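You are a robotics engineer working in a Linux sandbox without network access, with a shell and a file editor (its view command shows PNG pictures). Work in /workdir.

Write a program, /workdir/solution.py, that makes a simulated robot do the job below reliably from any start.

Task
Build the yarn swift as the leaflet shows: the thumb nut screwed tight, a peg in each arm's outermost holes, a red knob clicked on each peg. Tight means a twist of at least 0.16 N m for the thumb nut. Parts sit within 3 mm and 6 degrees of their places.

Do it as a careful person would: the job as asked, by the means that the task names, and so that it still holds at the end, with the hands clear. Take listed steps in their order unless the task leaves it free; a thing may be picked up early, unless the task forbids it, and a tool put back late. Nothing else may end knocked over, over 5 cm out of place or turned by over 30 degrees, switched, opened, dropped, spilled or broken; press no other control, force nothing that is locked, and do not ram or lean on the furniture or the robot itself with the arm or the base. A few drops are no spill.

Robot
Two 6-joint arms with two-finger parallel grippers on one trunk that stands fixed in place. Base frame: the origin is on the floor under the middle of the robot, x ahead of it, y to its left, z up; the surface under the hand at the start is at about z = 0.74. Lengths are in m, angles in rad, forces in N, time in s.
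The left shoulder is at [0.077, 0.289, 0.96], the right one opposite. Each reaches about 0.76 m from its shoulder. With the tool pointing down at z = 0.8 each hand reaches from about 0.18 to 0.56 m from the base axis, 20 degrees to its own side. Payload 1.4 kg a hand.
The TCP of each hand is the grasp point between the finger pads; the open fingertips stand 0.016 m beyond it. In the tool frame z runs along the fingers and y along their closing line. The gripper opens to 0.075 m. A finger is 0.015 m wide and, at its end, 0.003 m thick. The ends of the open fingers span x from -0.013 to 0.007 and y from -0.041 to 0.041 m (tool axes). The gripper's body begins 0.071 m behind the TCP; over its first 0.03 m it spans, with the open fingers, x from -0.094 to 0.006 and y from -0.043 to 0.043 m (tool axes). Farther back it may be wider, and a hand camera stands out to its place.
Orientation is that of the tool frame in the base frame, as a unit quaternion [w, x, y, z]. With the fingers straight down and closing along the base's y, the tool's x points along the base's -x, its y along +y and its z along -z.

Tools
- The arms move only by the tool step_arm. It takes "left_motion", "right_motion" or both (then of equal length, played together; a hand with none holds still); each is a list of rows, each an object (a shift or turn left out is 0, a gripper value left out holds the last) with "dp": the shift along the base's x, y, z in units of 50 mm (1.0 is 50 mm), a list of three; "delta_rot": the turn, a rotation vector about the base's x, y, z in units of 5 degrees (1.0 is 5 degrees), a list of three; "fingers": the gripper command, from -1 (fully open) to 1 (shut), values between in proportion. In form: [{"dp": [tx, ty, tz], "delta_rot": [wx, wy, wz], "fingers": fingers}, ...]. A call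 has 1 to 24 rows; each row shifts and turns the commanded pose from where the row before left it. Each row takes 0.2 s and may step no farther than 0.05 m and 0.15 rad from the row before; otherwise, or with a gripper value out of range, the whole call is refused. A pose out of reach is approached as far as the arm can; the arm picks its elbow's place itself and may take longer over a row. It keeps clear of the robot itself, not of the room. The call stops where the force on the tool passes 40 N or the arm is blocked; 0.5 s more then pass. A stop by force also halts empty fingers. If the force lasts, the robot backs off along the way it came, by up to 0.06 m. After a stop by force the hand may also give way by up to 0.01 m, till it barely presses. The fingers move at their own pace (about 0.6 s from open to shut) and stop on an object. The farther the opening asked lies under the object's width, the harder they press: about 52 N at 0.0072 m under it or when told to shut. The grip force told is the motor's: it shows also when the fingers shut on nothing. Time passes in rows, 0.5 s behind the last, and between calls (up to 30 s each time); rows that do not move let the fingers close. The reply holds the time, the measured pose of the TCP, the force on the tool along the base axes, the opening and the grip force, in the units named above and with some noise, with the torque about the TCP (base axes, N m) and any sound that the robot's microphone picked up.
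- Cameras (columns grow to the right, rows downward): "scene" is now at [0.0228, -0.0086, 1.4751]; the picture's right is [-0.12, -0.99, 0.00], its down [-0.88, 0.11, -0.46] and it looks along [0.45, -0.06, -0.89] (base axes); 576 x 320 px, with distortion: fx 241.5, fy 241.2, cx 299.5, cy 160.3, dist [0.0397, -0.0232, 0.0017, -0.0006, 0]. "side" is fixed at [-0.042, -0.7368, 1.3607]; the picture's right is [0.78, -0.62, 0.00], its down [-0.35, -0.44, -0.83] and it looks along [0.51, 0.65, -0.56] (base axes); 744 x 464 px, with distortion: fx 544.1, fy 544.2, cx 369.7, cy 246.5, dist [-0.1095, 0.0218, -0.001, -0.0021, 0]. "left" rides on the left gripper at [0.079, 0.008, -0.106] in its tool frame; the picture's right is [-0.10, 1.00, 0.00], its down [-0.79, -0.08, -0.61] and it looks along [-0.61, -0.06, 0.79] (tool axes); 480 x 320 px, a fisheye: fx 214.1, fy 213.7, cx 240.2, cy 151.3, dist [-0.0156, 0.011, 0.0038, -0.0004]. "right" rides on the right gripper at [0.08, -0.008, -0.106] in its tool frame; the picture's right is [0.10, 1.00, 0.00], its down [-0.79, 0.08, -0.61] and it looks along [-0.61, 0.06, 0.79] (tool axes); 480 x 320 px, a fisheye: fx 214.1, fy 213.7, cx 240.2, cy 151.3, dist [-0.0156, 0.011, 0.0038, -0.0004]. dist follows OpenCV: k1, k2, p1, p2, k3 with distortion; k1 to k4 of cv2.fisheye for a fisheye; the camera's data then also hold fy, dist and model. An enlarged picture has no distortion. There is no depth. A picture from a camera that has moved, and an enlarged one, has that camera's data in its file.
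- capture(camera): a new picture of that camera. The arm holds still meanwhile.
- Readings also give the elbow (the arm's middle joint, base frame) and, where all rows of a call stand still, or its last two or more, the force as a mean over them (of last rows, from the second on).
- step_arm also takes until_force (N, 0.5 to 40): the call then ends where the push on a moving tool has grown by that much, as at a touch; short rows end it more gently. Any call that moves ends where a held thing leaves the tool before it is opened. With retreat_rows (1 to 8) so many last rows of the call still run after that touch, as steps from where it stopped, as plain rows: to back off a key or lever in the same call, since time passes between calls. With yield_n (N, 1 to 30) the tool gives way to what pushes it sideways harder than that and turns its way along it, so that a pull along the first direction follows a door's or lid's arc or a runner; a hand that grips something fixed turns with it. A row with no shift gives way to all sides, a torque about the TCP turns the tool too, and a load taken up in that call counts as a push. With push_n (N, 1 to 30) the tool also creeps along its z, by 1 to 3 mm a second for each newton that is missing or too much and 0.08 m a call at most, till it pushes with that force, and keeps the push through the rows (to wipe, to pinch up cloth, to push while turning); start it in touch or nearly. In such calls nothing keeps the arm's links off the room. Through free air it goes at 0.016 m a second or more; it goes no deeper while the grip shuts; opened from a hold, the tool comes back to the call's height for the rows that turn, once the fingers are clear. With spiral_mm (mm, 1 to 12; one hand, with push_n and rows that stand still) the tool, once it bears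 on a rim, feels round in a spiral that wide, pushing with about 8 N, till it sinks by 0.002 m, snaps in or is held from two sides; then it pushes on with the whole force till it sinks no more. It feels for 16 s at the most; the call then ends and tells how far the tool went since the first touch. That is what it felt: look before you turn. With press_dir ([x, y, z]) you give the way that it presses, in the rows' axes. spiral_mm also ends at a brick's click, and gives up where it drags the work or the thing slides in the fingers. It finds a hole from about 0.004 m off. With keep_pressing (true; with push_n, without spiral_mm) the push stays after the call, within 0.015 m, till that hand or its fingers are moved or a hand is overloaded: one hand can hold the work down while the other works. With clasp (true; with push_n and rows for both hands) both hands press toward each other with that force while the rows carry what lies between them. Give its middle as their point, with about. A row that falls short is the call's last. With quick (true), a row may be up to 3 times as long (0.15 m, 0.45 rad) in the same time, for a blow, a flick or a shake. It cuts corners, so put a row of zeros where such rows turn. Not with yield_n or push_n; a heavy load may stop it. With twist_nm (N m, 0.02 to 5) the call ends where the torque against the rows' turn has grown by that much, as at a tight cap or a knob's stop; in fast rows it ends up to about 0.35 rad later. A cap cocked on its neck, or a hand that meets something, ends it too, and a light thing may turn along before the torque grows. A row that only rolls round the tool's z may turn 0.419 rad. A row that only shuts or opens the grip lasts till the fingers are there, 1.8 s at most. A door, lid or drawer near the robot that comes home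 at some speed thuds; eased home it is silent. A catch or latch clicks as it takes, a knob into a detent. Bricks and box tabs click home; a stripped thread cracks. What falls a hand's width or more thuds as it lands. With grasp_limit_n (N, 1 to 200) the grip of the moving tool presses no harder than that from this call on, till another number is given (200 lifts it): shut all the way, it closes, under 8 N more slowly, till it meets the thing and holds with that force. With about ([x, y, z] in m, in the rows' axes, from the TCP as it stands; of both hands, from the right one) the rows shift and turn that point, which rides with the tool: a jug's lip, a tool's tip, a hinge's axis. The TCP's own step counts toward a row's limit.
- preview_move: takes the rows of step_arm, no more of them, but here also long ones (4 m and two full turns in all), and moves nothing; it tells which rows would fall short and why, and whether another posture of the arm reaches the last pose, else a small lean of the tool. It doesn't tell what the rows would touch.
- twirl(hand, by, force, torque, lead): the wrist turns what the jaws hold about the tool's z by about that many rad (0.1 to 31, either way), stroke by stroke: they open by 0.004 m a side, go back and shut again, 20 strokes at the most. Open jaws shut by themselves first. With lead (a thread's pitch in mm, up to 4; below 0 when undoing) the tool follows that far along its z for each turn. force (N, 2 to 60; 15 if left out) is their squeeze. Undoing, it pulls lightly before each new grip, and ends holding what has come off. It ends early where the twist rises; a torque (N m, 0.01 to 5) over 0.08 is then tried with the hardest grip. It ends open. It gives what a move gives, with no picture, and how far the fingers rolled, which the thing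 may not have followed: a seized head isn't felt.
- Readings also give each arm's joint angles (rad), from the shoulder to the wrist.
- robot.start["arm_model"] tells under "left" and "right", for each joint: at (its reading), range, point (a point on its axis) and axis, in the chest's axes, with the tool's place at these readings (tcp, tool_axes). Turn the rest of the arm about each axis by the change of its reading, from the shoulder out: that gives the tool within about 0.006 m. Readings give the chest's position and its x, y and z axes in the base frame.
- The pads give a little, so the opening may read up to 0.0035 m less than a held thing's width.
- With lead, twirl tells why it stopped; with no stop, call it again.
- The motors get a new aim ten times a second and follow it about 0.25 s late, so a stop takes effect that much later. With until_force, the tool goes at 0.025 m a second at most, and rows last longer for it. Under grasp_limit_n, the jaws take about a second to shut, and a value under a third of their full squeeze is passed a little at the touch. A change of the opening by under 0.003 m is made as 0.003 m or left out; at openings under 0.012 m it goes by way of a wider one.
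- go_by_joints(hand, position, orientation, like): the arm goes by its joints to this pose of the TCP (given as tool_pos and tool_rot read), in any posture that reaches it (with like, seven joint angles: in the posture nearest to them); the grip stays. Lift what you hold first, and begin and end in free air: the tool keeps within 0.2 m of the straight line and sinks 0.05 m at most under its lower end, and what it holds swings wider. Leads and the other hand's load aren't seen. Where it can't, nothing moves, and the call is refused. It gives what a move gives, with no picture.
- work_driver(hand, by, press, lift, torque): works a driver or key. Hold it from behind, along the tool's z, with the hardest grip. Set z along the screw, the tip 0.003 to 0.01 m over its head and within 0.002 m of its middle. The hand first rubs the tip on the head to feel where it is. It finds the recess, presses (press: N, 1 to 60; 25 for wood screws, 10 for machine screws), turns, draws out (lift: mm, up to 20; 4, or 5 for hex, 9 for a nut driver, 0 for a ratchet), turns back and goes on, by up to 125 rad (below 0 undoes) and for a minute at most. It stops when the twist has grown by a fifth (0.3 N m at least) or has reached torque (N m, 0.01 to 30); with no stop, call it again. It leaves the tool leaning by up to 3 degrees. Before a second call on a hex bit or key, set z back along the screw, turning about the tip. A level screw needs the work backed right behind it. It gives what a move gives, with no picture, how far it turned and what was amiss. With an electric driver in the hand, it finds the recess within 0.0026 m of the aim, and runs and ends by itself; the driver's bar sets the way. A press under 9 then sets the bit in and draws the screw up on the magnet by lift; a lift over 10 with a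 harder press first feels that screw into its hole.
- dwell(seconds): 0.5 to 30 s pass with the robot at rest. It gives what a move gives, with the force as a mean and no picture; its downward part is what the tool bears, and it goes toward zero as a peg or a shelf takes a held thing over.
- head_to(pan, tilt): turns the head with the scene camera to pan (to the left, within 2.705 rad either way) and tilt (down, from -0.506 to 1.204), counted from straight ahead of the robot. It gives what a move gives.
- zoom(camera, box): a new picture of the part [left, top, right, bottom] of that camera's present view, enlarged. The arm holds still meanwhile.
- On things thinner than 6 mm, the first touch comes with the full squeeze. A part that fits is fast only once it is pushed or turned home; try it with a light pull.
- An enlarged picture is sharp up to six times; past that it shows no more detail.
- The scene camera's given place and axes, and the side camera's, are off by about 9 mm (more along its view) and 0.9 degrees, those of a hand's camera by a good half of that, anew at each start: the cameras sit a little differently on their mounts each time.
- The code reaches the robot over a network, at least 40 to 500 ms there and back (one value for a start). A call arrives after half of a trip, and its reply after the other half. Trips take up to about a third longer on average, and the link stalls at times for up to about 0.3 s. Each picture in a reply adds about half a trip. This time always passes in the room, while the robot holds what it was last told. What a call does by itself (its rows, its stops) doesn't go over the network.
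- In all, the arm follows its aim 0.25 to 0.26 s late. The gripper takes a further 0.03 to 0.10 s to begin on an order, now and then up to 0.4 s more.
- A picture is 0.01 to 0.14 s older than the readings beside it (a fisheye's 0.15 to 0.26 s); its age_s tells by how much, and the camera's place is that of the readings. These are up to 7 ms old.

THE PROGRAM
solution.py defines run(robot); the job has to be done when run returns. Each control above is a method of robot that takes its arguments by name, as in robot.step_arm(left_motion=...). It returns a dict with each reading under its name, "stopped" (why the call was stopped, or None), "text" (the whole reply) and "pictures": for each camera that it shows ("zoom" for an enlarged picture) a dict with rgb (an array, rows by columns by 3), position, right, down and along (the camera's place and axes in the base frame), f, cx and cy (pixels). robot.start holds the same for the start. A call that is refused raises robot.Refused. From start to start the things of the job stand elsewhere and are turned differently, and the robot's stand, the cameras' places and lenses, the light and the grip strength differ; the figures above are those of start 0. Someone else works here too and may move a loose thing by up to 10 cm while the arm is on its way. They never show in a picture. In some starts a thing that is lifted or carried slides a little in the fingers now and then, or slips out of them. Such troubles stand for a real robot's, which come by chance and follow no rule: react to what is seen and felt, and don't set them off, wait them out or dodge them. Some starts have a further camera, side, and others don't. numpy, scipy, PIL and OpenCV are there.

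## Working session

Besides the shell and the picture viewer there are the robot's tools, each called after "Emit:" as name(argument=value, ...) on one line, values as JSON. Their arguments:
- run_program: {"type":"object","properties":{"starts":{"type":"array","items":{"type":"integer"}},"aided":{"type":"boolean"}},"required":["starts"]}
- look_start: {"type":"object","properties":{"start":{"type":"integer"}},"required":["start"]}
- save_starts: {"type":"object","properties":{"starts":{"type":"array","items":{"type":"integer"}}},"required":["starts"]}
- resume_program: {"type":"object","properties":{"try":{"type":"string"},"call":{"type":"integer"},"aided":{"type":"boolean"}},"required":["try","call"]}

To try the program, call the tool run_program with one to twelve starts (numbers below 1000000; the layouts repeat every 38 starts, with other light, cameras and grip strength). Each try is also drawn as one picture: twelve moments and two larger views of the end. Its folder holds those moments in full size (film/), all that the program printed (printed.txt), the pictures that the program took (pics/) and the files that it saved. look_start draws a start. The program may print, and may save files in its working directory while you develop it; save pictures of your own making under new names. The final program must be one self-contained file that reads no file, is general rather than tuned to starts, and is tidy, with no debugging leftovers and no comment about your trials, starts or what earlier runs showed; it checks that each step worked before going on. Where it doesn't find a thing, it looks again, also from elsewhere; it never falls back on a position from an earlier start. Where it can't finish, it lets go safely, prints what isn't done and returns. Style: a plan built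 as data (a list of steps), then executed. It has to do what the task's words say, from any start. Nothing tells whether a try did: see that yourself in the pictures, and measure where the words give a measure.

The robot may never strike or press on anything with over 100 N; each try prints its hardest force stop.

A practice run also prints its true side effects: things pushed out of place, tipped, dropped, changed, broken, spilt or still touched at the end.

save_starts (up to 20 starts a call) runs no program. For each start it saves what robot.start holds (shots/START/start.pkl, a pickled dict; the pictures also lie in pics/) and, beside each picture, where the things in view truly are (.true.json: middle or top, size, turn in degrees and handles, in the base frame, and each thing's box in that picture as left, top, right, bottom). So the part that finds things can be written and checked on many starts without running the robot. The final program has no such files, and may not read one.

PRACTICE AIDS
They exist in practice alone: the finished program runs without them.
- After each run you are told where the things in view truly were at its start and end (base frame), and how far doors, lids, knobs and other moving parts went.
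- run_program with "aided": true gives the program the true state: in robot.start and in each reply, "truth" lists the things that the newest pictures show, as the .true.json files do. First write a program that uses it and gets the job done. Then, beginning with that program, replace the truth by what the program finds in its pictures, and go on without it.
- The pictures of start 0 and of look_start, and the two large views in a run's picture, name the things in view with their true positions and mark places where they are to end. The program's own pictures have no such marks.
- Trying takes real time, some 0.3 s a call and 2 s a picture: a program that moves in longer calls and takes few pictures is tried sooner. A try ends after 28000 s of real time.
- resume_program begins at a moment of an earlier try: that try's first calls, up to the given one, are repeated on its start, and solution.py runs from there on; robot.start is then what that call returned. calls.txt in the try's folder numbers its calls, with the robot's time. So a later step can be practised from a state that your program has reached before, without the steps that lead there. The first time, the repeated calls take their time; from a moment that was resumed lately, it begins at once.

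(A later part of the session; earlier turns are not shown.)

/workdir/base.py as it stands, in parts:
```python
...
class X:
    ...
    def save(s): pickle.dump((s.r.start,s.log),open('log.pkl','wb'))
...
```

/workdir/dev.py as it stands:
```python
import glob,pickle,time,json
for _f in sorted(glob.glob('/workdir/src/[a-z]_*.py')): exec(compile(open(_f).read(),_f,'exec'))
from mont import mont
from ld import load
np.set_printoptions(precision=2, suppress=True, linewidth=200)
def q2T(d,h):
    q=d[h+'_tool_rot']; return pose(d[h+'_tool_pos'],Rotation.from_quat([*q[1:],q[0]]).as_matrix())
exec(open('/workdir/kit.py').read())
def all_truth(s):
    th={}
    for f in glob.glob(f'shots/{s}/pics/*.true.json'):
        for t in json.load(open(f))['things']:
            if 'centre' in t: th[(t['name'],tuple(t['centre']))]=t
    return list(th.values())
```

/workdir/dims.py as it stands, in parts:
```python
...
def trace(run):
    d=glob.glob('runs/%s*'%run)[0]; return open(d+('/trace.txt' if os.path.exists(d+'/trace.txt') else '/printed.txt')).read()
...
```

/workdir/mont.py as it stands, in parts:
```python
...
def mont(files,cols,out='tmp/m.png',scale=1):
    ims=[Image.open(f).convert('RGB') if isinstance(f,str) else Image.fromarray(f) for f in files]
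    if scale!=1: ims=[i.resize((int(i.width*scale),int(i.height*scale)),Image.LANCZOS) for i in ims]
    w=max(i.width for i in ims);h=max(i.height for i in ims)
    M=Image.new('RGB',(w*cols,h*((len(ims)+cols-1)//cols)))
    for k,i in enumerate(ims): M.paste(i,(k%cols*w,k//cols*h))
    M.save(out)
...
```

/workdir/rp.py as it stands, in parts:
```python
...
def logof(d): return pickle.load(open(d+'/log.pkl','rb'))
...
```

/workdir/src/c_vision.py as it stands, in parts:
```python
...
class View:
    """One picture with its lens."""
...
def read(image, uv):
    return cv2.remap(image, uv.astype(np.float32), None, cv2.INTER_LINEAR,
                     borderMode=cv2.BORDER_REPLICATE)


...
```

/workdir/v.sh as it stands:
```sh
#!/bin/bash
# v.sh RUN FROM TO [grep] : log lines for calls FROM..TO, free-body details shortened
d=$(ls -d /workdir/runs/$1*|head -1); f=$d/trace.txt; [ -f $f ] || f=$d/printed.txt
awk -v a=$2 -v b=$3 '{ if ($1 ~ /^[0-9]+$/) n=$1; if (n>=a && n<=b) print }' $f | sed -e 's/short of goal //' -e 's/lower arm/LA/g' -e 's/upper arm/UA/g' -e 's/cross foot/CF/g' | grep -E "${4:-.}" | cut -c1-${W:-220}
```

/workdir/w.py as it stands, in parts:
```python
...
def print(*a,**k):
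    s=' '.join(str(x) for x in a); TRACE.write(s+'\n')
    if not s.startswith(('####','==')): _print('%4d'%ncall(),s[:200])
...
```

```bash
cd /workdir && W=200 ./v.sh 045_start50 884 1000 'take|insert|press|soft|heard|:|knob \[|cross|recover|trim' | sed -E 's/\| (UA|foot|LA) [^|]*//g' | cut -c1-135 | head -75
```

```text
 884  trim 1 x [-2.9 1.7 -2.8 0.2 0.6 0.5] -> [-0.1 0.9 -0.2 0.1 -0.1 0.3] left 0.5
 886  look [0.4 -0.8 0 0.2 -0.2 -0.1] board 0.84 | knob [0.7 -1.4 0 0 0 0.1] 0.76/29 E[-12,4,-2]t0/82
 887  -> take True
 887 insert right peg@[302, -29, 810] 
 892   look [-1.1 4.7 -2.3 -0.3 -0.2 0.1] board 0.94 | knob [0.2 -0.1 0.7 -0.1 -0.5 0] 0.41/87 E[-15,6,-3]t1/81 
 893   cross [-4.2 -0.3 4.1 0 -2.3 0] 0.55/22 E[-15,2,1]t2/81 base 0.87/70 E[-13,2,-1]t1/0 IGNORED
 897   trim 4 x [5 -3 -13 2 -1 -2] -> [0.1 0.3 -0.5 1.3 -0.5 0.7] left 0.5
 898   look [-1.7 0.1 0 0.1 0.2 0.4] board 0.96 | knob [-0.2 0 0 0 0.6 0] 0.31/58 E[-14,6,-2]t1/82 
 899   cross [-3.8 -0.2 3.6 0 -0.7 0] 0.46/24 E[-14,2,2]t0/82 base 0.85/72 E[-13,2,-1]t1/0 IGNORED
 902   trim 3 x [2.1 0.1 -1.0 1.9 -0.7 0.4] -> [-0.4 -0.5 0.3 1.5 -1.0 2.9] left 1.0
 903   look [0.1 -0.1 -0.8 -0.1 0 0] board 0.98 | knob [-0.3 -0.3 -0.2 -0.1 0.3 -0.1] 0.40/60 E[-14,6,-2]t0/82 
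 904   cross [-4.5 -0.2 4.2 0 -0.2 0] 0.39/28 E[-15,2,2]t0/82 base 0.88/72 E[-12,2,-1]t1/0 IGNORED
 905   trim 1 x [-0.7 -0.1 1.4 1.9 -0.9 3.0] -> [-0.1 -0.1 0.7 1.8 -1.1 4.1] left 0.7
 906   look [-0.2 -0.5 0.1 -0.2 -0.2 0.1] board 1.00 | knob [0.3 0.3 0.1 0.1 -0.5 0] 0.34/58 E[-14,5,-2]t0/82 
 907   cross [-4.3 -0.1 4.1 0 -0.3 0] 0.50/28 E[-15,0,2]t0/82 base 0.87/75 E[-13,1,-1]t1/0 IGNORED
 910   trim 3 x [0 -0.9 0.5 1.1 -1.1 4.1] -> [-0.4 0.1 0.3 1.4 -0.9 2.9] left 0.7
 911   look [0.1 0.2 0.6 0.2 -0.1 -0.3] board 1.00 | knob [0 0 0 0 -0.1 0] 0.31/61 E[-14,5,-2]t0/82 
 912   cross [-4.5 -0.1 4.3 0 -1.2 0] 0.50/24 E[-14,0,2]t1/81 base 0.89/71 E[-13,0,-1]t1/0 IGNORED
 913   trim 1 x [-0.6 -0.6 -0.1 1.1 -0.8 3.3] -> [0 0 -0.3 1.1 -0.9 3.3] left 0.5
 914  soft  [-0.2 -0.4 -3.3 -0.4 0.4 -0.1] F [-3.1 -2.1 0.7] tz 0.00 open 0.0255
 914  press_knob right  
 915   soft  [-2 -1 -11 -1 1 -0] F [2.9 4.0 4.6] tz -0.08 open 0.0255
 916   press [1.3 1.1 -7.8] went [0.8 -1.1 -2.8 -0.2 0 -0.2] F [-1.1 -0.2 8.1]
 917   press [2 2 -12] went [1.3 1.1 -2.5 -0.1 -0.1 0.3] F [-3 -1 13]
 918   press [2 2 -15] went [4.0 3.2 -1.0 0.7 -1.0 0.5] F [-2 -1 16]
 919   soft  [-1.5 -1.6 -5.5 -0.8 0.5 0] F [-0.6 -1.7 1.4] tz 0.02 open 0.0255
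 919   -> press_knob False
 920  soft  [-2.9 -3.0 -7.0 -1.0 0.8 0] F [-0.5 0.1 -2.1] tz 0.01 open 0.0255
 922   look [-0.1 0 -0.8 -0.2 0 0.1] board 0.96 | knob [0.1 0 0.1 0 0 0] 0.38/80 E[-15,6,-3]t2/83 
 923   cross [-4.6 -0.3 4.5 0 0 0] 0.50/28 E[-15,1,2]t2/83 base 0.84/76 E[-13,1,0]t1/0 IGNORED
 924   trim 1 x [-2 -1 -14 0 0 -0] -> [-0.1 0.1 -0.5 1.7 -1.1 -0.2] left 0.7
 925   look [0.2 0 0.2 0 0 -0.1] board 0.96 | knob [0 -0.2 -0.5 -0.1 -0.1 0] 0.40/53 E[-15,6,-3]t0/81 
 926   cross [-5.1 -0.1 5.0 0 -1.4 0] 0.42/31 E[-16,1,2]t1/81 base 0.87/78 E[-13,1,0]t1/0 IGNORED
 928   trim 2 x [-0.8 0.7 -0.5 1.4 -1.1 0] -> [-0.1 -0.2 -0.4 1.4 -1.1 -0.1] left 0.6
 929  soft  [-0.8 0.6 -1.0 0 0.2 0.3] F [-2.0 -2.7 -0.5] tz 0.00 open 0.0255
 929  press_knob right  
 930   soft  [-4 -1 -10 -1 1 0] F [4.9 3.5 4.4] tz 0.09 open 0.0255
 931   press [1.3 1.1 -7.8] went [1.8 -0.5 -3.1 0 -0.1 -0.2] F [-1 -1 10]
 932   press [2 2 -12] went [2.1 1.6 -2.5 0.2 -0.3 0.5] F [-3 -1 13]
 933   press [2 2 -15] went [2.5 1.7 -1.4 0.3 -0.5 0.4] F [-3 -2 16]
 934   press [3 2 -18] went [0.8 1.2 -1.4 0.1 -0.1 0.4] F [-3 -4 21]
 935   press [3 3 -21] went [0.9 0.8 -2.0 -0.1 -0.1 0.3] F [-4 -3 23]
 936   press [4 3 -23] went [0.2 0.4 -4.0 -0.1 0.2 0] F [-3 -2 25]
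 937   soft  [-2 -1 -10 -1 1 0] F [-3.0 -2.1 5.1] tz -0.02 open 0.0253
 938   soft  [-5.0 -3.8 -7.9 -0.8 1.1 -0.2] F [-3.7 -4.1 2.1] tz 0.07 open 0.0253
 939   press [1.3 1.1 -7.8] went [2.9 0.8 -2.6 0.1 -0.4 0.1] F [-1.6 0.2 9.4]
 940   press [2 2 -12] went [2.9 1.4 -2.4 0.5 -0.6 0.4] F [-3 -2 14]
 941   press [2 2 -15] went [1.8 1.4 -1.2 0.1 -0.4 0.3] F [-2 -1 16]
 942   press [3 2 -18] went [0.5 0.3 -2.1 0.1 -0.1 0.3] F [-3 -4 19]
 943   press [3 3 -21] went [0.3 0.1 -1.5 -0.1 0 0.3] F [-4 -2 23]
 944   press [4 3 -23] went [-5.6 -1.6 -7.7 -0.5 1.8 0.4] F [-4 -4 25]
 945   soft  [-0.3 -0.7 -7.9 -0.7 0.1 0.2] F [-2.3 -1.2 4.0] tz 0.04 open 0.0253
 945   -> press_knob False
 946  soft  [-2.8 -1.1 -2.8 -0.1 0.6 -0.1] F [1.4 -0.4 -1.9] tz 0.10 open 0.0253
 948   look [0 0.1 -0.4 0.1 0.1 0] board 0.96 | knob [0.6 0.4 2.7 0.1 -0.7 0] 0.39/77 E[-15,6,-2]t2/83 
 949   cross [-4.9 -0.3 4.7 0 0.4 0] 0.43/28 E[-15,1,2]t1/83 base 0.82/78 E[-13,1,0]t1/0 IGNORED
 952   trim 3 x [-3.0 3.2 -9.9 0 -0.1 -1.8] -> [-0.2 -0.1 -0.4 0.7 -1.0 -1.2] left 0.4
 953   look [0.4 -0.5 0 -0.1 -0.2 -0.1] board 0.98 | knob [-0.3 -0.1 -0.2 0 0.4 0] 0.39/57 E[-15,6,-3]t0/81 
 954   cross [-4.7 -0.4 4.4 0 -0.9 0] 0.45/22 E[-16,1,2]t1/81 base 0.86/77 E[-14,1,0]t1/0 IGNORED
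 955   trim 1 x [-1.1 1.2 -0.6 1.0 -1.1 -1.1] -> [-0.3 0.1 -0.7 0.9 -1.1 -2.0] left 0.5
 956  soft  [0.1 -0.3 -1.7 -0.2 0.2 0.1] F [-1.5 -2.0 -0.3] tz 0.04 open 0.0253
 956  press_knob right  
 957   soft  [-2.9 -1.4 -9.5 -0.8 1.1 0.1] F [3.4 3.3 4.1] tz 0.09 open 0.0253
 958   press [1.3 1.1 -7.8] went [0.5 0.1 -3.6 -0.2 0.1 -0.2] F [-1.2 -1.5 7.9]
 959   press [2 2 -12] went [2.2 2.2 -1.7 0.4 -0.4 0.1] F [-1 -1 12]
 960   !! right {'heard': 'thud'}
 960   press [2 2 -15] went [-3 -4 -16 -2 1 0] F [-2 -2 13]
 961   !! right {'heard': 'thud'}
 961   soft  [-0.4 0 -3.7 -0.4 0.2 0.2] F [-1.6 -2.0 1.9] tz 0.01 open 0.0126
 961   -> press_knob False
 962  soft  [-2.5 -1.8 -1.6 -0.6 0.3 0] F [-1.3 -1.5 -6.7] tz -0.08 open 0.0126
 964   look [-1.4 1.0 -4.3 0.5 0.1 0.1] board 0.91 | knob [-0.3 0 -1.9 0 0.5 0] 0.02/43 E[-48,-226,6]t1/3 
 965   cross [0 0 0 0 0 0] 0.00/16 E[-52,-224,1]t1/4 base 0.47/72 E[-13,5,-9]t5/2 IGNORED
 968   trim 3 x [3 14 18 -4 3 -2] -> [-0.2 0.5 0.7 -0.3 -0.1 -2.9] left 0.8
 970   look [0.8 -0.3 4.4 -0.6 -0.3 -0.5] board 0.95 | knob [-0.1 0 -0.8 0 0.1 0] 0.00/54 E[-44,-216,34]t4/0 
```

```bash
cd /workdir && W=200 ./v.sh 045_start50 878 884 'inspect|knob \[' | cut -c1-150; W=200 ./v.sh 045_start42 500 590 'take|insert|:|peg \[|find|forget|inspect|reloc|survey|turn_arms' | sed -E 's/\| (UA|foot|LA) [^|]*//g' | cut -c1-170 | head -50;  W=200 ./v.sh 045_start42 57 80 'take|insert|:|CF \[|find|forget|inspect|reloc|survey|turn_arms' | cut -c1-170
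```

```text
 880  inspect right knob@[340, -89, 749]
 882   look [2.4 -0.1 1.7 0.3 0.3 -0.1] board 0.85 | knob [4.3 3.0 0 0 0 0] 0.56/82 E[-13,2,-2]t0/90
 500  look [1.2 0.7 -1.4 0 -0.5 0.3] board 0.96 | peg [0.3 0.6 0 0 0 0] 0.81/42 E[8,3,0]t0/1
 500  forget peg@[449, -494, 752]
 501  -> take True
 501 insert right LA@[360, -104, 807] 
 503  !! right {'heard': 'thud'}
push peg 3 into an outermost hole: the peg has left the fingers
#### done: find the parts 4 calls
 508 survey peg
 511  find 0.55 | peg@[486, -246, 756] t90 0.68 E[41,-15,-37]t90/0 | peg@[561, -343, 747] t89 0.55 E[9,7,-3]t90/85 
 511 turn_arms 0.024 0.140
 511 relocate peg@[486, -246, 756]
 511  take <c17.4 right peg@[486, -246, 756] pitch -102 along 4 roll 0 tilt 90>
 512   inspect right peg@[486, -246, 756]
 514    look [4.4 -3.7 -3.6 0 -1.0 0.1] board 0.86 | peg [0 -0.3 1.1 -1.1 0 0] 0.08/202 E[40,-14,-37]t90/0
 514    forget peg@[485, -246, 756]
push peg 3 into an outermost hole: the peg is not where it was
#### done: find the parts 4 calls
 520 turn_arms 0.023 0.140
 520 relocate peg@[561, -343, 747]
 521  inspect right peg@[561, -343, 747]
 523   look [-2.9 1.2 0.4 -0.9 0.4 0] board 0.90 | peg [0 -1.6 -3.1 -1.7 0 0] 0.76/136 E[7,4,-3]t90/85
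 523 turn_arms 0.023 0.140
 523 relocate peg@[560, -346, 747]
 523  forget peg@[560, -346, 747]
push peg 3 into an outermost hole: no hand can take the peg
#### done: find the parts 4 calls
 529 survey peg
 532  find 0.55 | peg@[385, -192, 756] t90 0.64 E[19,-3,-37]t90/0 MISSING
 535  find 0.55 | peg@[424, -247, 756] t90 1.00 E[35,-78,-37]t90/0 
 535 turn_arms 0.035 0.140
 535 relocate peg@[385, -192, 756]
 535  take <c16.9 right peg@[385, -192, 756] pitch 72 along -4 roll 0 tilt 90>
 537   inspect right peg@[385, -192, 756]
 539    look [2.2 -2.5 -1.7 0.9 -1.0 0.1] board 0.87 | peg [0 -0.9 2.4 -5.3 0 0] 0.08/211 E[22,-1,-37]t90/0
 539    forget peg@[387, -194, 756]
push peg 3 into an outermost hole: the peg is not where it was
 545 forget peg@[424, -247, 756]
#### done: find the parts 4 calls
 545 survey peg
 548  find 0.55 MISSING
 550  find 0.55 MISSING
 554  find 0.55 | peg@[410, -213, 756] t89 1.00 E[27,35,-37]t90/0 MISSING
 558  find 0.55 | peg@[478, -273, 756] t89 1.00 E[40,-32,-37]t90/0 
 558 turn_arms 0.026 0.140
 558 relocate peg@[410, -213, 756]
 561  inspect right peg@[410, -213, 756]
 563   look [-0.9 0.5 2.4 0.4 -1.3 0.1] board 0.86 | peg [0 2.1 -0.3 5.6 0 0] 0.15/60 E[29,33,-37]t90/0
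 563 turn_arms 0.026 0.140
 563 relocate peg@[554, -348, 747]
 563  forget peg@[554, -348, 747]
  58  !! left {'heard': 'thud'}
lap the CF over the foot: the CF has left the fingers
#### done: find the parts 5 calls
  67 survey CF
  70  find 0.55 | CF@[398, -48, 749] t0 0.74 E[13,2,-14]y3t0/7 
  70 take <c2.8 right CF@[398, -48, 749] pitch 8 along 27 roll 0 tilt 0>
  71  inspect right CF@[398, -48, 749]
  73   look [-3.5 2.3 1.3 -0.2 0.4 0.1] board 0.93 | CF [1.7 3.7 0 0 0 -1.4] 0.61/277 E[13,6,-14]y2t0/7
  76  forget CF@[398, -44, 749]
  77  -> take True
  77 insert right foot@[358, -100, 749] 
lap the CF over the foot: the right hand does not reach the CF's place
#### done: find the parts 4 calls
```

```bash
cd /workdir && cat > t52.py <<'E'
import glob,re,numpy as np,collections
S=collections.defaultdict(list); I=collections.defaultdict(list)
for f in sorted(glob.glob('runs/04*/trace.txt')+glob.glob('runs/039*/trace.txt')):
    last=None; mode=None; sup=[]
    for l in open(f):
        if ' inspect ' in l: mode='i'
        if ' line_up ' in l: mode='l'; sup=[]
        m=re.search(r'look .*?board \S+ \| ([a-z ]+) \[[^]]*\] (\S+)/(\d+)',l)
        if m and mode=='i': I[m[1]].append(float(m[2])); mode=None
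        if m and mode=='l': kind=m[1]; sup.append(float(m[2]))
        m=re.search(r'-> (press_knob|press_peg|slide_down) (\w+)',l)
        if re.search(r'^\s*\d+\s+(press_knob|press_peg|slide_down)',l): mode=None
        if m and sup: S[kind,m[2]].append(max(sup))
for k,v in sorted(S.items()): print(k,len(v),np.sort(v)[:12])
for k,v in sorted(I.items()): print('inspect',k,len(v),np.sort(v)[:16])
E
python3 t52.py; sed -n 1,94p src/c_vision.py | grep -v '^$'
```

```text
('cross foot', 'False') 12 [0.83 0.83 0.83 0.84 0.84 0.84 0.84 0.85 0.85 0.87 0.87 0.91]
('cross foot', 'True') 23 [0.87 0.89 0.89 0.9  0.92 0.92 0.93 0.93 0.93 0.93 0.94 0.95]
('knob', 'False') 16 [0.03 0.39 0.4  0.41 0.53 0.65 0.78 0.8  0.81 0.81 0.86 0.86]
('knob', 'True') 68 [0.67 0.68 0.69 0.69 0.7  0.71 0.73 0.73 0.74 0.75 0.75 0.75]
('lower arm', 'False') 13 [0.53 0.56 0.58 0.65 0.69 0.84 0.85 0.89 0.92 0.98 0.99 0.99]
('lower arm', 'True') 22 [0.7  0.72 0.79 0.81 0.82 0.88 0.88 0.9  0.9  0.91 0.92 0.93]
('nut', 'True') 21 [0.55 0.63 0.7  0.73 0.77 0.78 0.79 0.8  0.8  0.82 0.82 0.83]
('peg', 'False') 1 [0.95]
('peg', 'True') 84 [0.44 0.54 0.55 0.83 0.85 0.86 0.89 0.89 0.9  0.91 0.91 0.92]
('spacer', 'False') 1 [0.84]
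('spacer', 'True') 23 [0.59 0.65 0.69 0.7  0.72 0.72 0.73 0.76 0.77 0.78 0.78 0.79]
('upper arm', 'True') 21 [0.91 0.92 0.92 0.93 0.93 0.94 0.94 0.94 0.94 0.95 0.96 0.96]
('washer', 'True') 23 [0.41 0.81 0.87 0.89 0.89 0.92 0.92 0.93 0.93 0.93 0.93 0.95]
inspect cross foot 41 [0.34 0.38 0.4  0.41 0.47 0.5  0.5  0.5  0.61 0.71 0.81 0.86 0.89 0.91
 0.93 0.94]
inspect foot 40 [0.78 0.79 0.79 0.79 0.8  0.81 0.81 0.81 0.81 0.81 0.82 0.82 0.83 0.83
 0.84 0.84]
inspect knob 114 [0.   0.   0.   0.   0.   0.   0.11 0.53 0.56 0.56 0.6  0.65 0.7  0.8
 0.9  0.91]
inspect lower arm 33 [0.37 0.66 0.68 0.85 0.87 0.87 0.89 0.93 0.95 0.95 0.96 0.96 0.96 0.97
 0.97 0.97]
inspect nut 42 [0.39 0.44 0.5  0.52 0.53 0.54 0.55 0.59 0.61 0.63 0.64 0.77 0.79 0.79
 0.79 0.8 ]
inspect peg 102 [0.   0.   0.   0.   0.   0.01 0.04 0.08 0.08 0.15 0.26 0.76 0.88 0.9
 0.92 0.92]
inspect spacer 34 [0.   0.75 0.77 0.79 0.8  0.81 0.82 0.85 0.85 0.87 0.87 0.88 0.88 0.89
 0.89 0.9 ]
inspect upper arm 23 [0.73 0.73 0.81 0.82 0.85 0.89 0.9  0.91 0.93 0.93 0.95 0.99 0.99 0.99
 0.99 0.99]
inspect washer 26 [0.78 0.79 0.9  0.94 0.94 0.95 0.95 0.96 0.96 0.96 0.96 0.96 0.96 0.97
 0.98 0.98]
# --------------------------------------------------------------------------- fitting pictures
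def features(rgb):
    """Two hues and a lightness, all such that a colour cast cancels in a difference."""
    r, g, b = np.moveaxis(np.log(np.asarray(rgb, np.float32) + 12), -1, 0)
    return np.stack([r - g, 0.7 * (b - g), 0.15 * (r + g + b)], -1)
MAT_LOOK = np.float32([-0.18, -0.1, 2.3])
SWELL = 0.25 * MM                                         # how much an outline may be off its model all round
class View:
    """One picture with its lens."""
    def __init__(self, picture):
        self.rgb = np.asarray(picture["rgb"], np.float32)
        self.smooth = cv2.GaussianBlur(self.rgb, (0, 0), 0.7)
        self.features = features(self.smooth)
        self.green = np.float32((self.features[..., :2] < (-0.05, -0.02)).all(-1))
        greens = self.features[self.green > 0]
        self.tones = self.features - (np.median(greens, 0) if len(greens) > 500 else MAT_LOOK)
        self.f = np.array([picture["f"], picture.get("fy", picture["f"])])
        self.centre = np.array([picture["cx"], picture["cy"]])
        self.size = np.array(self.rgb.shape[1::-1])
        self.dist, self.fisheye = picture.get("dist"), picture.get("model") == "fisheye"
        axes = np.column_stack([picture["right"], picture["down"], picture["along"]])
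        self.T = pose(picture["position"], Rotation.from_matrix(axes).as_matrix())
    def project(self, P):
        """Pixels of points given in the camera's axes."""
        xy, z, k = P[..., :2], P[..., 2:], self.dist
        if self.fisheye:
            r = np.linalg.norm(xy, axis=-1, keepdims=True) + 1e-12
            t = np.arctan2(r, z)
            xy = xy / r * t * np.polyval([k[3], k[2], k[1], k[0], 1], t * t)
        else:
            xy = xy / np.maximum(z, 1e-4)
            if k is not None:
                r = np.minimum((xy ** 2).sum(-1, keepdims=True), 2.5)
                x, y = xy[..., :1], xy[..., 1:]
                xy = xy * np.polyval([k[4], k[1], k[0], 1], r) + np.concatenate(
                    [2 * k[2] * x * y + k[3] * (r + 2 * x * x),
                     k[2] * (r + 2 * y * y) + 2 * k[3] * x * y], -1)
        return xy * self.f + self.centre
    def rays(self, uv):
        """Directions, in the camera's axes, that pixels look along."""
        xy = ((np.asarray(uv, float) - self.centre) / self.f).reshape(-1, 1, 2)
        if self.dist is not None:
            lens = cv2.fisheye if self.fisheye else cv2
            xy = lens.undistortPoints(xy, np.eye(3), np.array(self.dist, float))
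        return unit(np.c_[xy.reshape(-1, 2), np.ones(len(xy))])
    def shows(self, uv, margin=3):
        inside = ((uv > margin) & (uv < self.size - 1 - margin)).all(-1)
        if self.fisheye:
            inside &= np.linalg.norm(uv - self.centre, axis=-1) < 0.48 * self.size[0] - margin
        return inside
def read(image, uv):
    return cv2.remap(image, uv.astype(np.float32), None, cv2.INTER_LINEAR,
                     borderMode=cv2.BORDER_REPLICATE)
def cast(placed, rays):
    """Depth, stuff and body of the first solid on each ray from the camera."""
    depth = np.full(len(rays), np.inf)
    stuff, owner = np.full(len(rays), STUFF.index("unknown")), np.full(len(rays), -1)
    for index, (body, M) in enumerate(placed):
        origin, local = inv(M)[:3, 3], rays @ M[:3, :3]
        for solid in body.solids:
            d = solid.hit(origin, local) - (0.002 if solid.stuff == STUFF.index("hole") else 0)
            nearer = d < depth
            depth[nearer], stuff[nearer], owner[nearer] = d[nearer], solid.stuff, index
    return depth, stuff, owner
class Outline:
    """Points on the edges that a view should show, with the contrast expected across each."""
    def __init__(self, view, placed, only=None, step=4.0):
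        found = [np.zeros((0, 8))]
        for index, (body, M) in enumerate(placed):
            if only is None or body in only:
                found += [self._contour(view, solid, M, index, step) for solid in body.solids]
        found = np.vstack(found)
        P, out, owner, stuff = found[:, :3], found[:, 3:6], found[:, 6].astype(int), found[:, 7]
        far = np.linalg.norm(P, axis=1)
        aside = out * far[:, None] / view.f[0]
        depth, seen, whose = (a.reshape(4, -1) for a in cast(
```

```bash
cd /workdir && cat > t53.py <<'E'
exec(open('rp.py').read())
d='/workdir/runs/045_start50'
st,log=logof(d)
for n,pts in ((654,[(205,261),(205,245),(235,235),(207,255),(213,262)]),(663,[(234,300),(234,275),(234,240),(234,292),(245,300)])):
    p=dict(log[n-1][2]['pictures']['zoom']); p['rgb']=cv2.imread(d+'/'+p['rgb']); v=View(p)
    print(n,[(tuple(v.rgb[y,x].astype(int)),v.tones[y,x].round(2).tolist()) for x,y in pts])
    Image.fromarray(np.uint8(v.rgb)).crop((160,200,300,340)).resize((560,560),Image.LANCZOS).save('tmp/k%d.png'%n)
mont(['tmp/k654.png','tmp/k663.png'],2)
E
python3 t53.py | sed 's/np.int64//g'; grep -n "rests(\|on_top(\|\.resettle\|\.trial(\|\.trials(\|Search(" src/*.py | grep -v "^src/e_" | cut -c1-170; cat dry.sh; ls t1*.py | head -20; sed -n 1,40p t10.py
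```

```text
654 [(((52), (10), (9)), [1.2799999713897705, 0.03999999910593033, -0.7200000286102295]), (((148), (55), (52)), [1.0800000429153442, 0.029999999329447746, -0.25]), (((124), (49), (44)), [1.0099999904632568, -0.0, -0.3100000023841858]), (((43), (3), (2)), [1.4800000190734863, 0.009999999776482582, -0.8299999833106995]), (((56), (11), (9)), [1.190000057220459, 0.009999999776482582, -0.6299999952316284])]
663 [(((37), (5), (5)), [1.2699999809265137, 0.07000000029802322, -0.8399999737739563]), (((130), (47), (46)), [1.090000033378601, 0.05000000074505806, -0.30000001192092896]), (((110), (59), (48)), [0.75, -0.05000000074505806, -0.30000001192092896]), (((29), (3), (3)), [1.2000000476837158, 0.05000000074505806, -0.8899999856948853]), (((42), (6), (5)), [1.2999999523162842, 0.019999999552965164, -0.8100000023841858])]
src/f_bench.py:113:                            else PLAY[body.kind] if body.base else on_top(body.T))
src/f_bench.py:149:            first += Search(sight, first + [self.platform]).find(BARS, 0.35)
src/f_bench.py:151:                body.cov = on_top(body.T, 15, 2)
src/f_bench.py:231:        search = Search(sight, [body for body in self.around(arm) if body is not part])
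src/f_bench.py:232:        best = search.trial(part.kind, inv(search.board.T) @ part.T)
src/f_bench.py:234:            best = search.resettle(best)
src/f_bench.py:236:                best = max(best, search.resettle(best, part.kind != "washer"), key=lambda body: body.merit)
src/f_bench.py:238:                best = max([best] + search.trials([part.kind]), key=lambda body: body.merit)
src/f_bench.py:240:            best = max([best] + search.trials([part.kind]), key=lambda bar: bar.support * min(bar.seen, 150))
src/f_bench.py:245:        if part.kind in TWINS and best.support + 0.03 < search.trial(
src/g_hands.py:207:                if Search(sight, self.around()).gain(part)[1] < -0.03 and part.support < 0.3:
src/g_hands.py:215:                    part = Search(sight, self.around(arm)).trial(kind, inv(self.bodies[0].T) @ base.T @ seat)
src/g_hands.py:220:        self.bodies += Search(sight, self.around(arm), self.phantoms).find(self.missing())
src/g_hands.py:232:            self.bodies += Search(sight, self.around(arm), phantoms).find(self.missing(), sure)
src/h_skills.py:74:        part.T = self.bodies[0].T @ rests(part.kind, x, y, yaw, toppled)[0]
#!/bin/bash
# dry.sh S... : planner dry run on two cores
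cd /workdir; A=(); B=(); i=0; for s in "$@"; do if (( i++ % 2 )); then B+=($s); else A+=($s); fi; done
(OMP_NUM_THREADS=1 python3 t7.py ${A[@]} > tmp/a.txt 2>&1 & OMP_NUM_THREADS=1 python3 t7.py ${B[@]} > tmp/b.txt 2>&1; wait)
cat tmp/a.txt tmp/b.txt | sed -e 's/ along 0 roll 0//g; s/ along 0 roll -0//g; s/pitch /p/g; s/along /a/g; s/roll /r/g; s/ r0\]/]/g' | cut -c1-900
t1.py
t10.py
t11.py
t12.py
t13.py
t14.py
t15.py
t16.py
t17.py
t18.py
t19.py
exec(open('dev.py').read())
import sys
DEBUG=int(sys.argv[1])
KINDS=['foot','cross foot','lower arm','upper arm','spacer','washer','nut']+['peg','knob']*4
def report(found,board,s):
    TB=truth_bodies(all_truth(s)); out=[]
    for b in found:
        rel=inv(board.T)@b.T; c=lambda T,k: apply(T,Z*extent(k)[1]/2)
        ts=[t for t in TB if t.kind==b.kind]
        if not ts: out.append(b.kind+' ?'); continue
        t=min(ts,key=lambda t:np.linalg.norm(c(inv(TB[0].T)@t.T,b.kind)-c(rel,b.kind)))
        e=np.linalg.norm(c(inv(TB[0].T)@t.T,b.kind)-c(rel,b.kind))*1000; dt=(tilt_of(b.T)-tilt_of(t.T))/DEG
        out.append('%s %.1f%s%s'%(b.kind[:2],e,' dt%d'%dt if abs(dt)>2 else '',' WRONG' if e>6 else ''))
    print(s,'board',np.round(err(board.T,TB[0].T)[[0,1,5]],1),len(found),out)
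if __name__=='__main__':
  for s in map(int,sys.argv[2:]):
    st,l=pickle.load(open(f'runs/026_start{s}/log.pkl','rb')); t=time.time()
    vs=[View(list(r['pictures'].values())[0]) for n,k,r in l if n in('capture','zoom')]
    sight=Sight(vs[:3],vs[0].T,spread(9,1)); plat=Body('platform',pose())
    T=find_board(sight); board=Body('board',T,on_top(T,15,2)); B=[board,plat,Body('leaflet',board.T)]; print(err(T,truth_bodies(all_truth(s))[0].T))
    bars=Search(sight,B).find(BARS)
    for b in bars: b.cov=on_top(b.T,15,2)
    sight.fit(B+bars,[board]+bars,(8,6,4,3,3)); B[2].T=board.T
    found=bars+Search(sight,B+bars).find(KINDS[4:]); report(found,board,s); print('  ',round(time.time()-t,1),'s',board.support)
```

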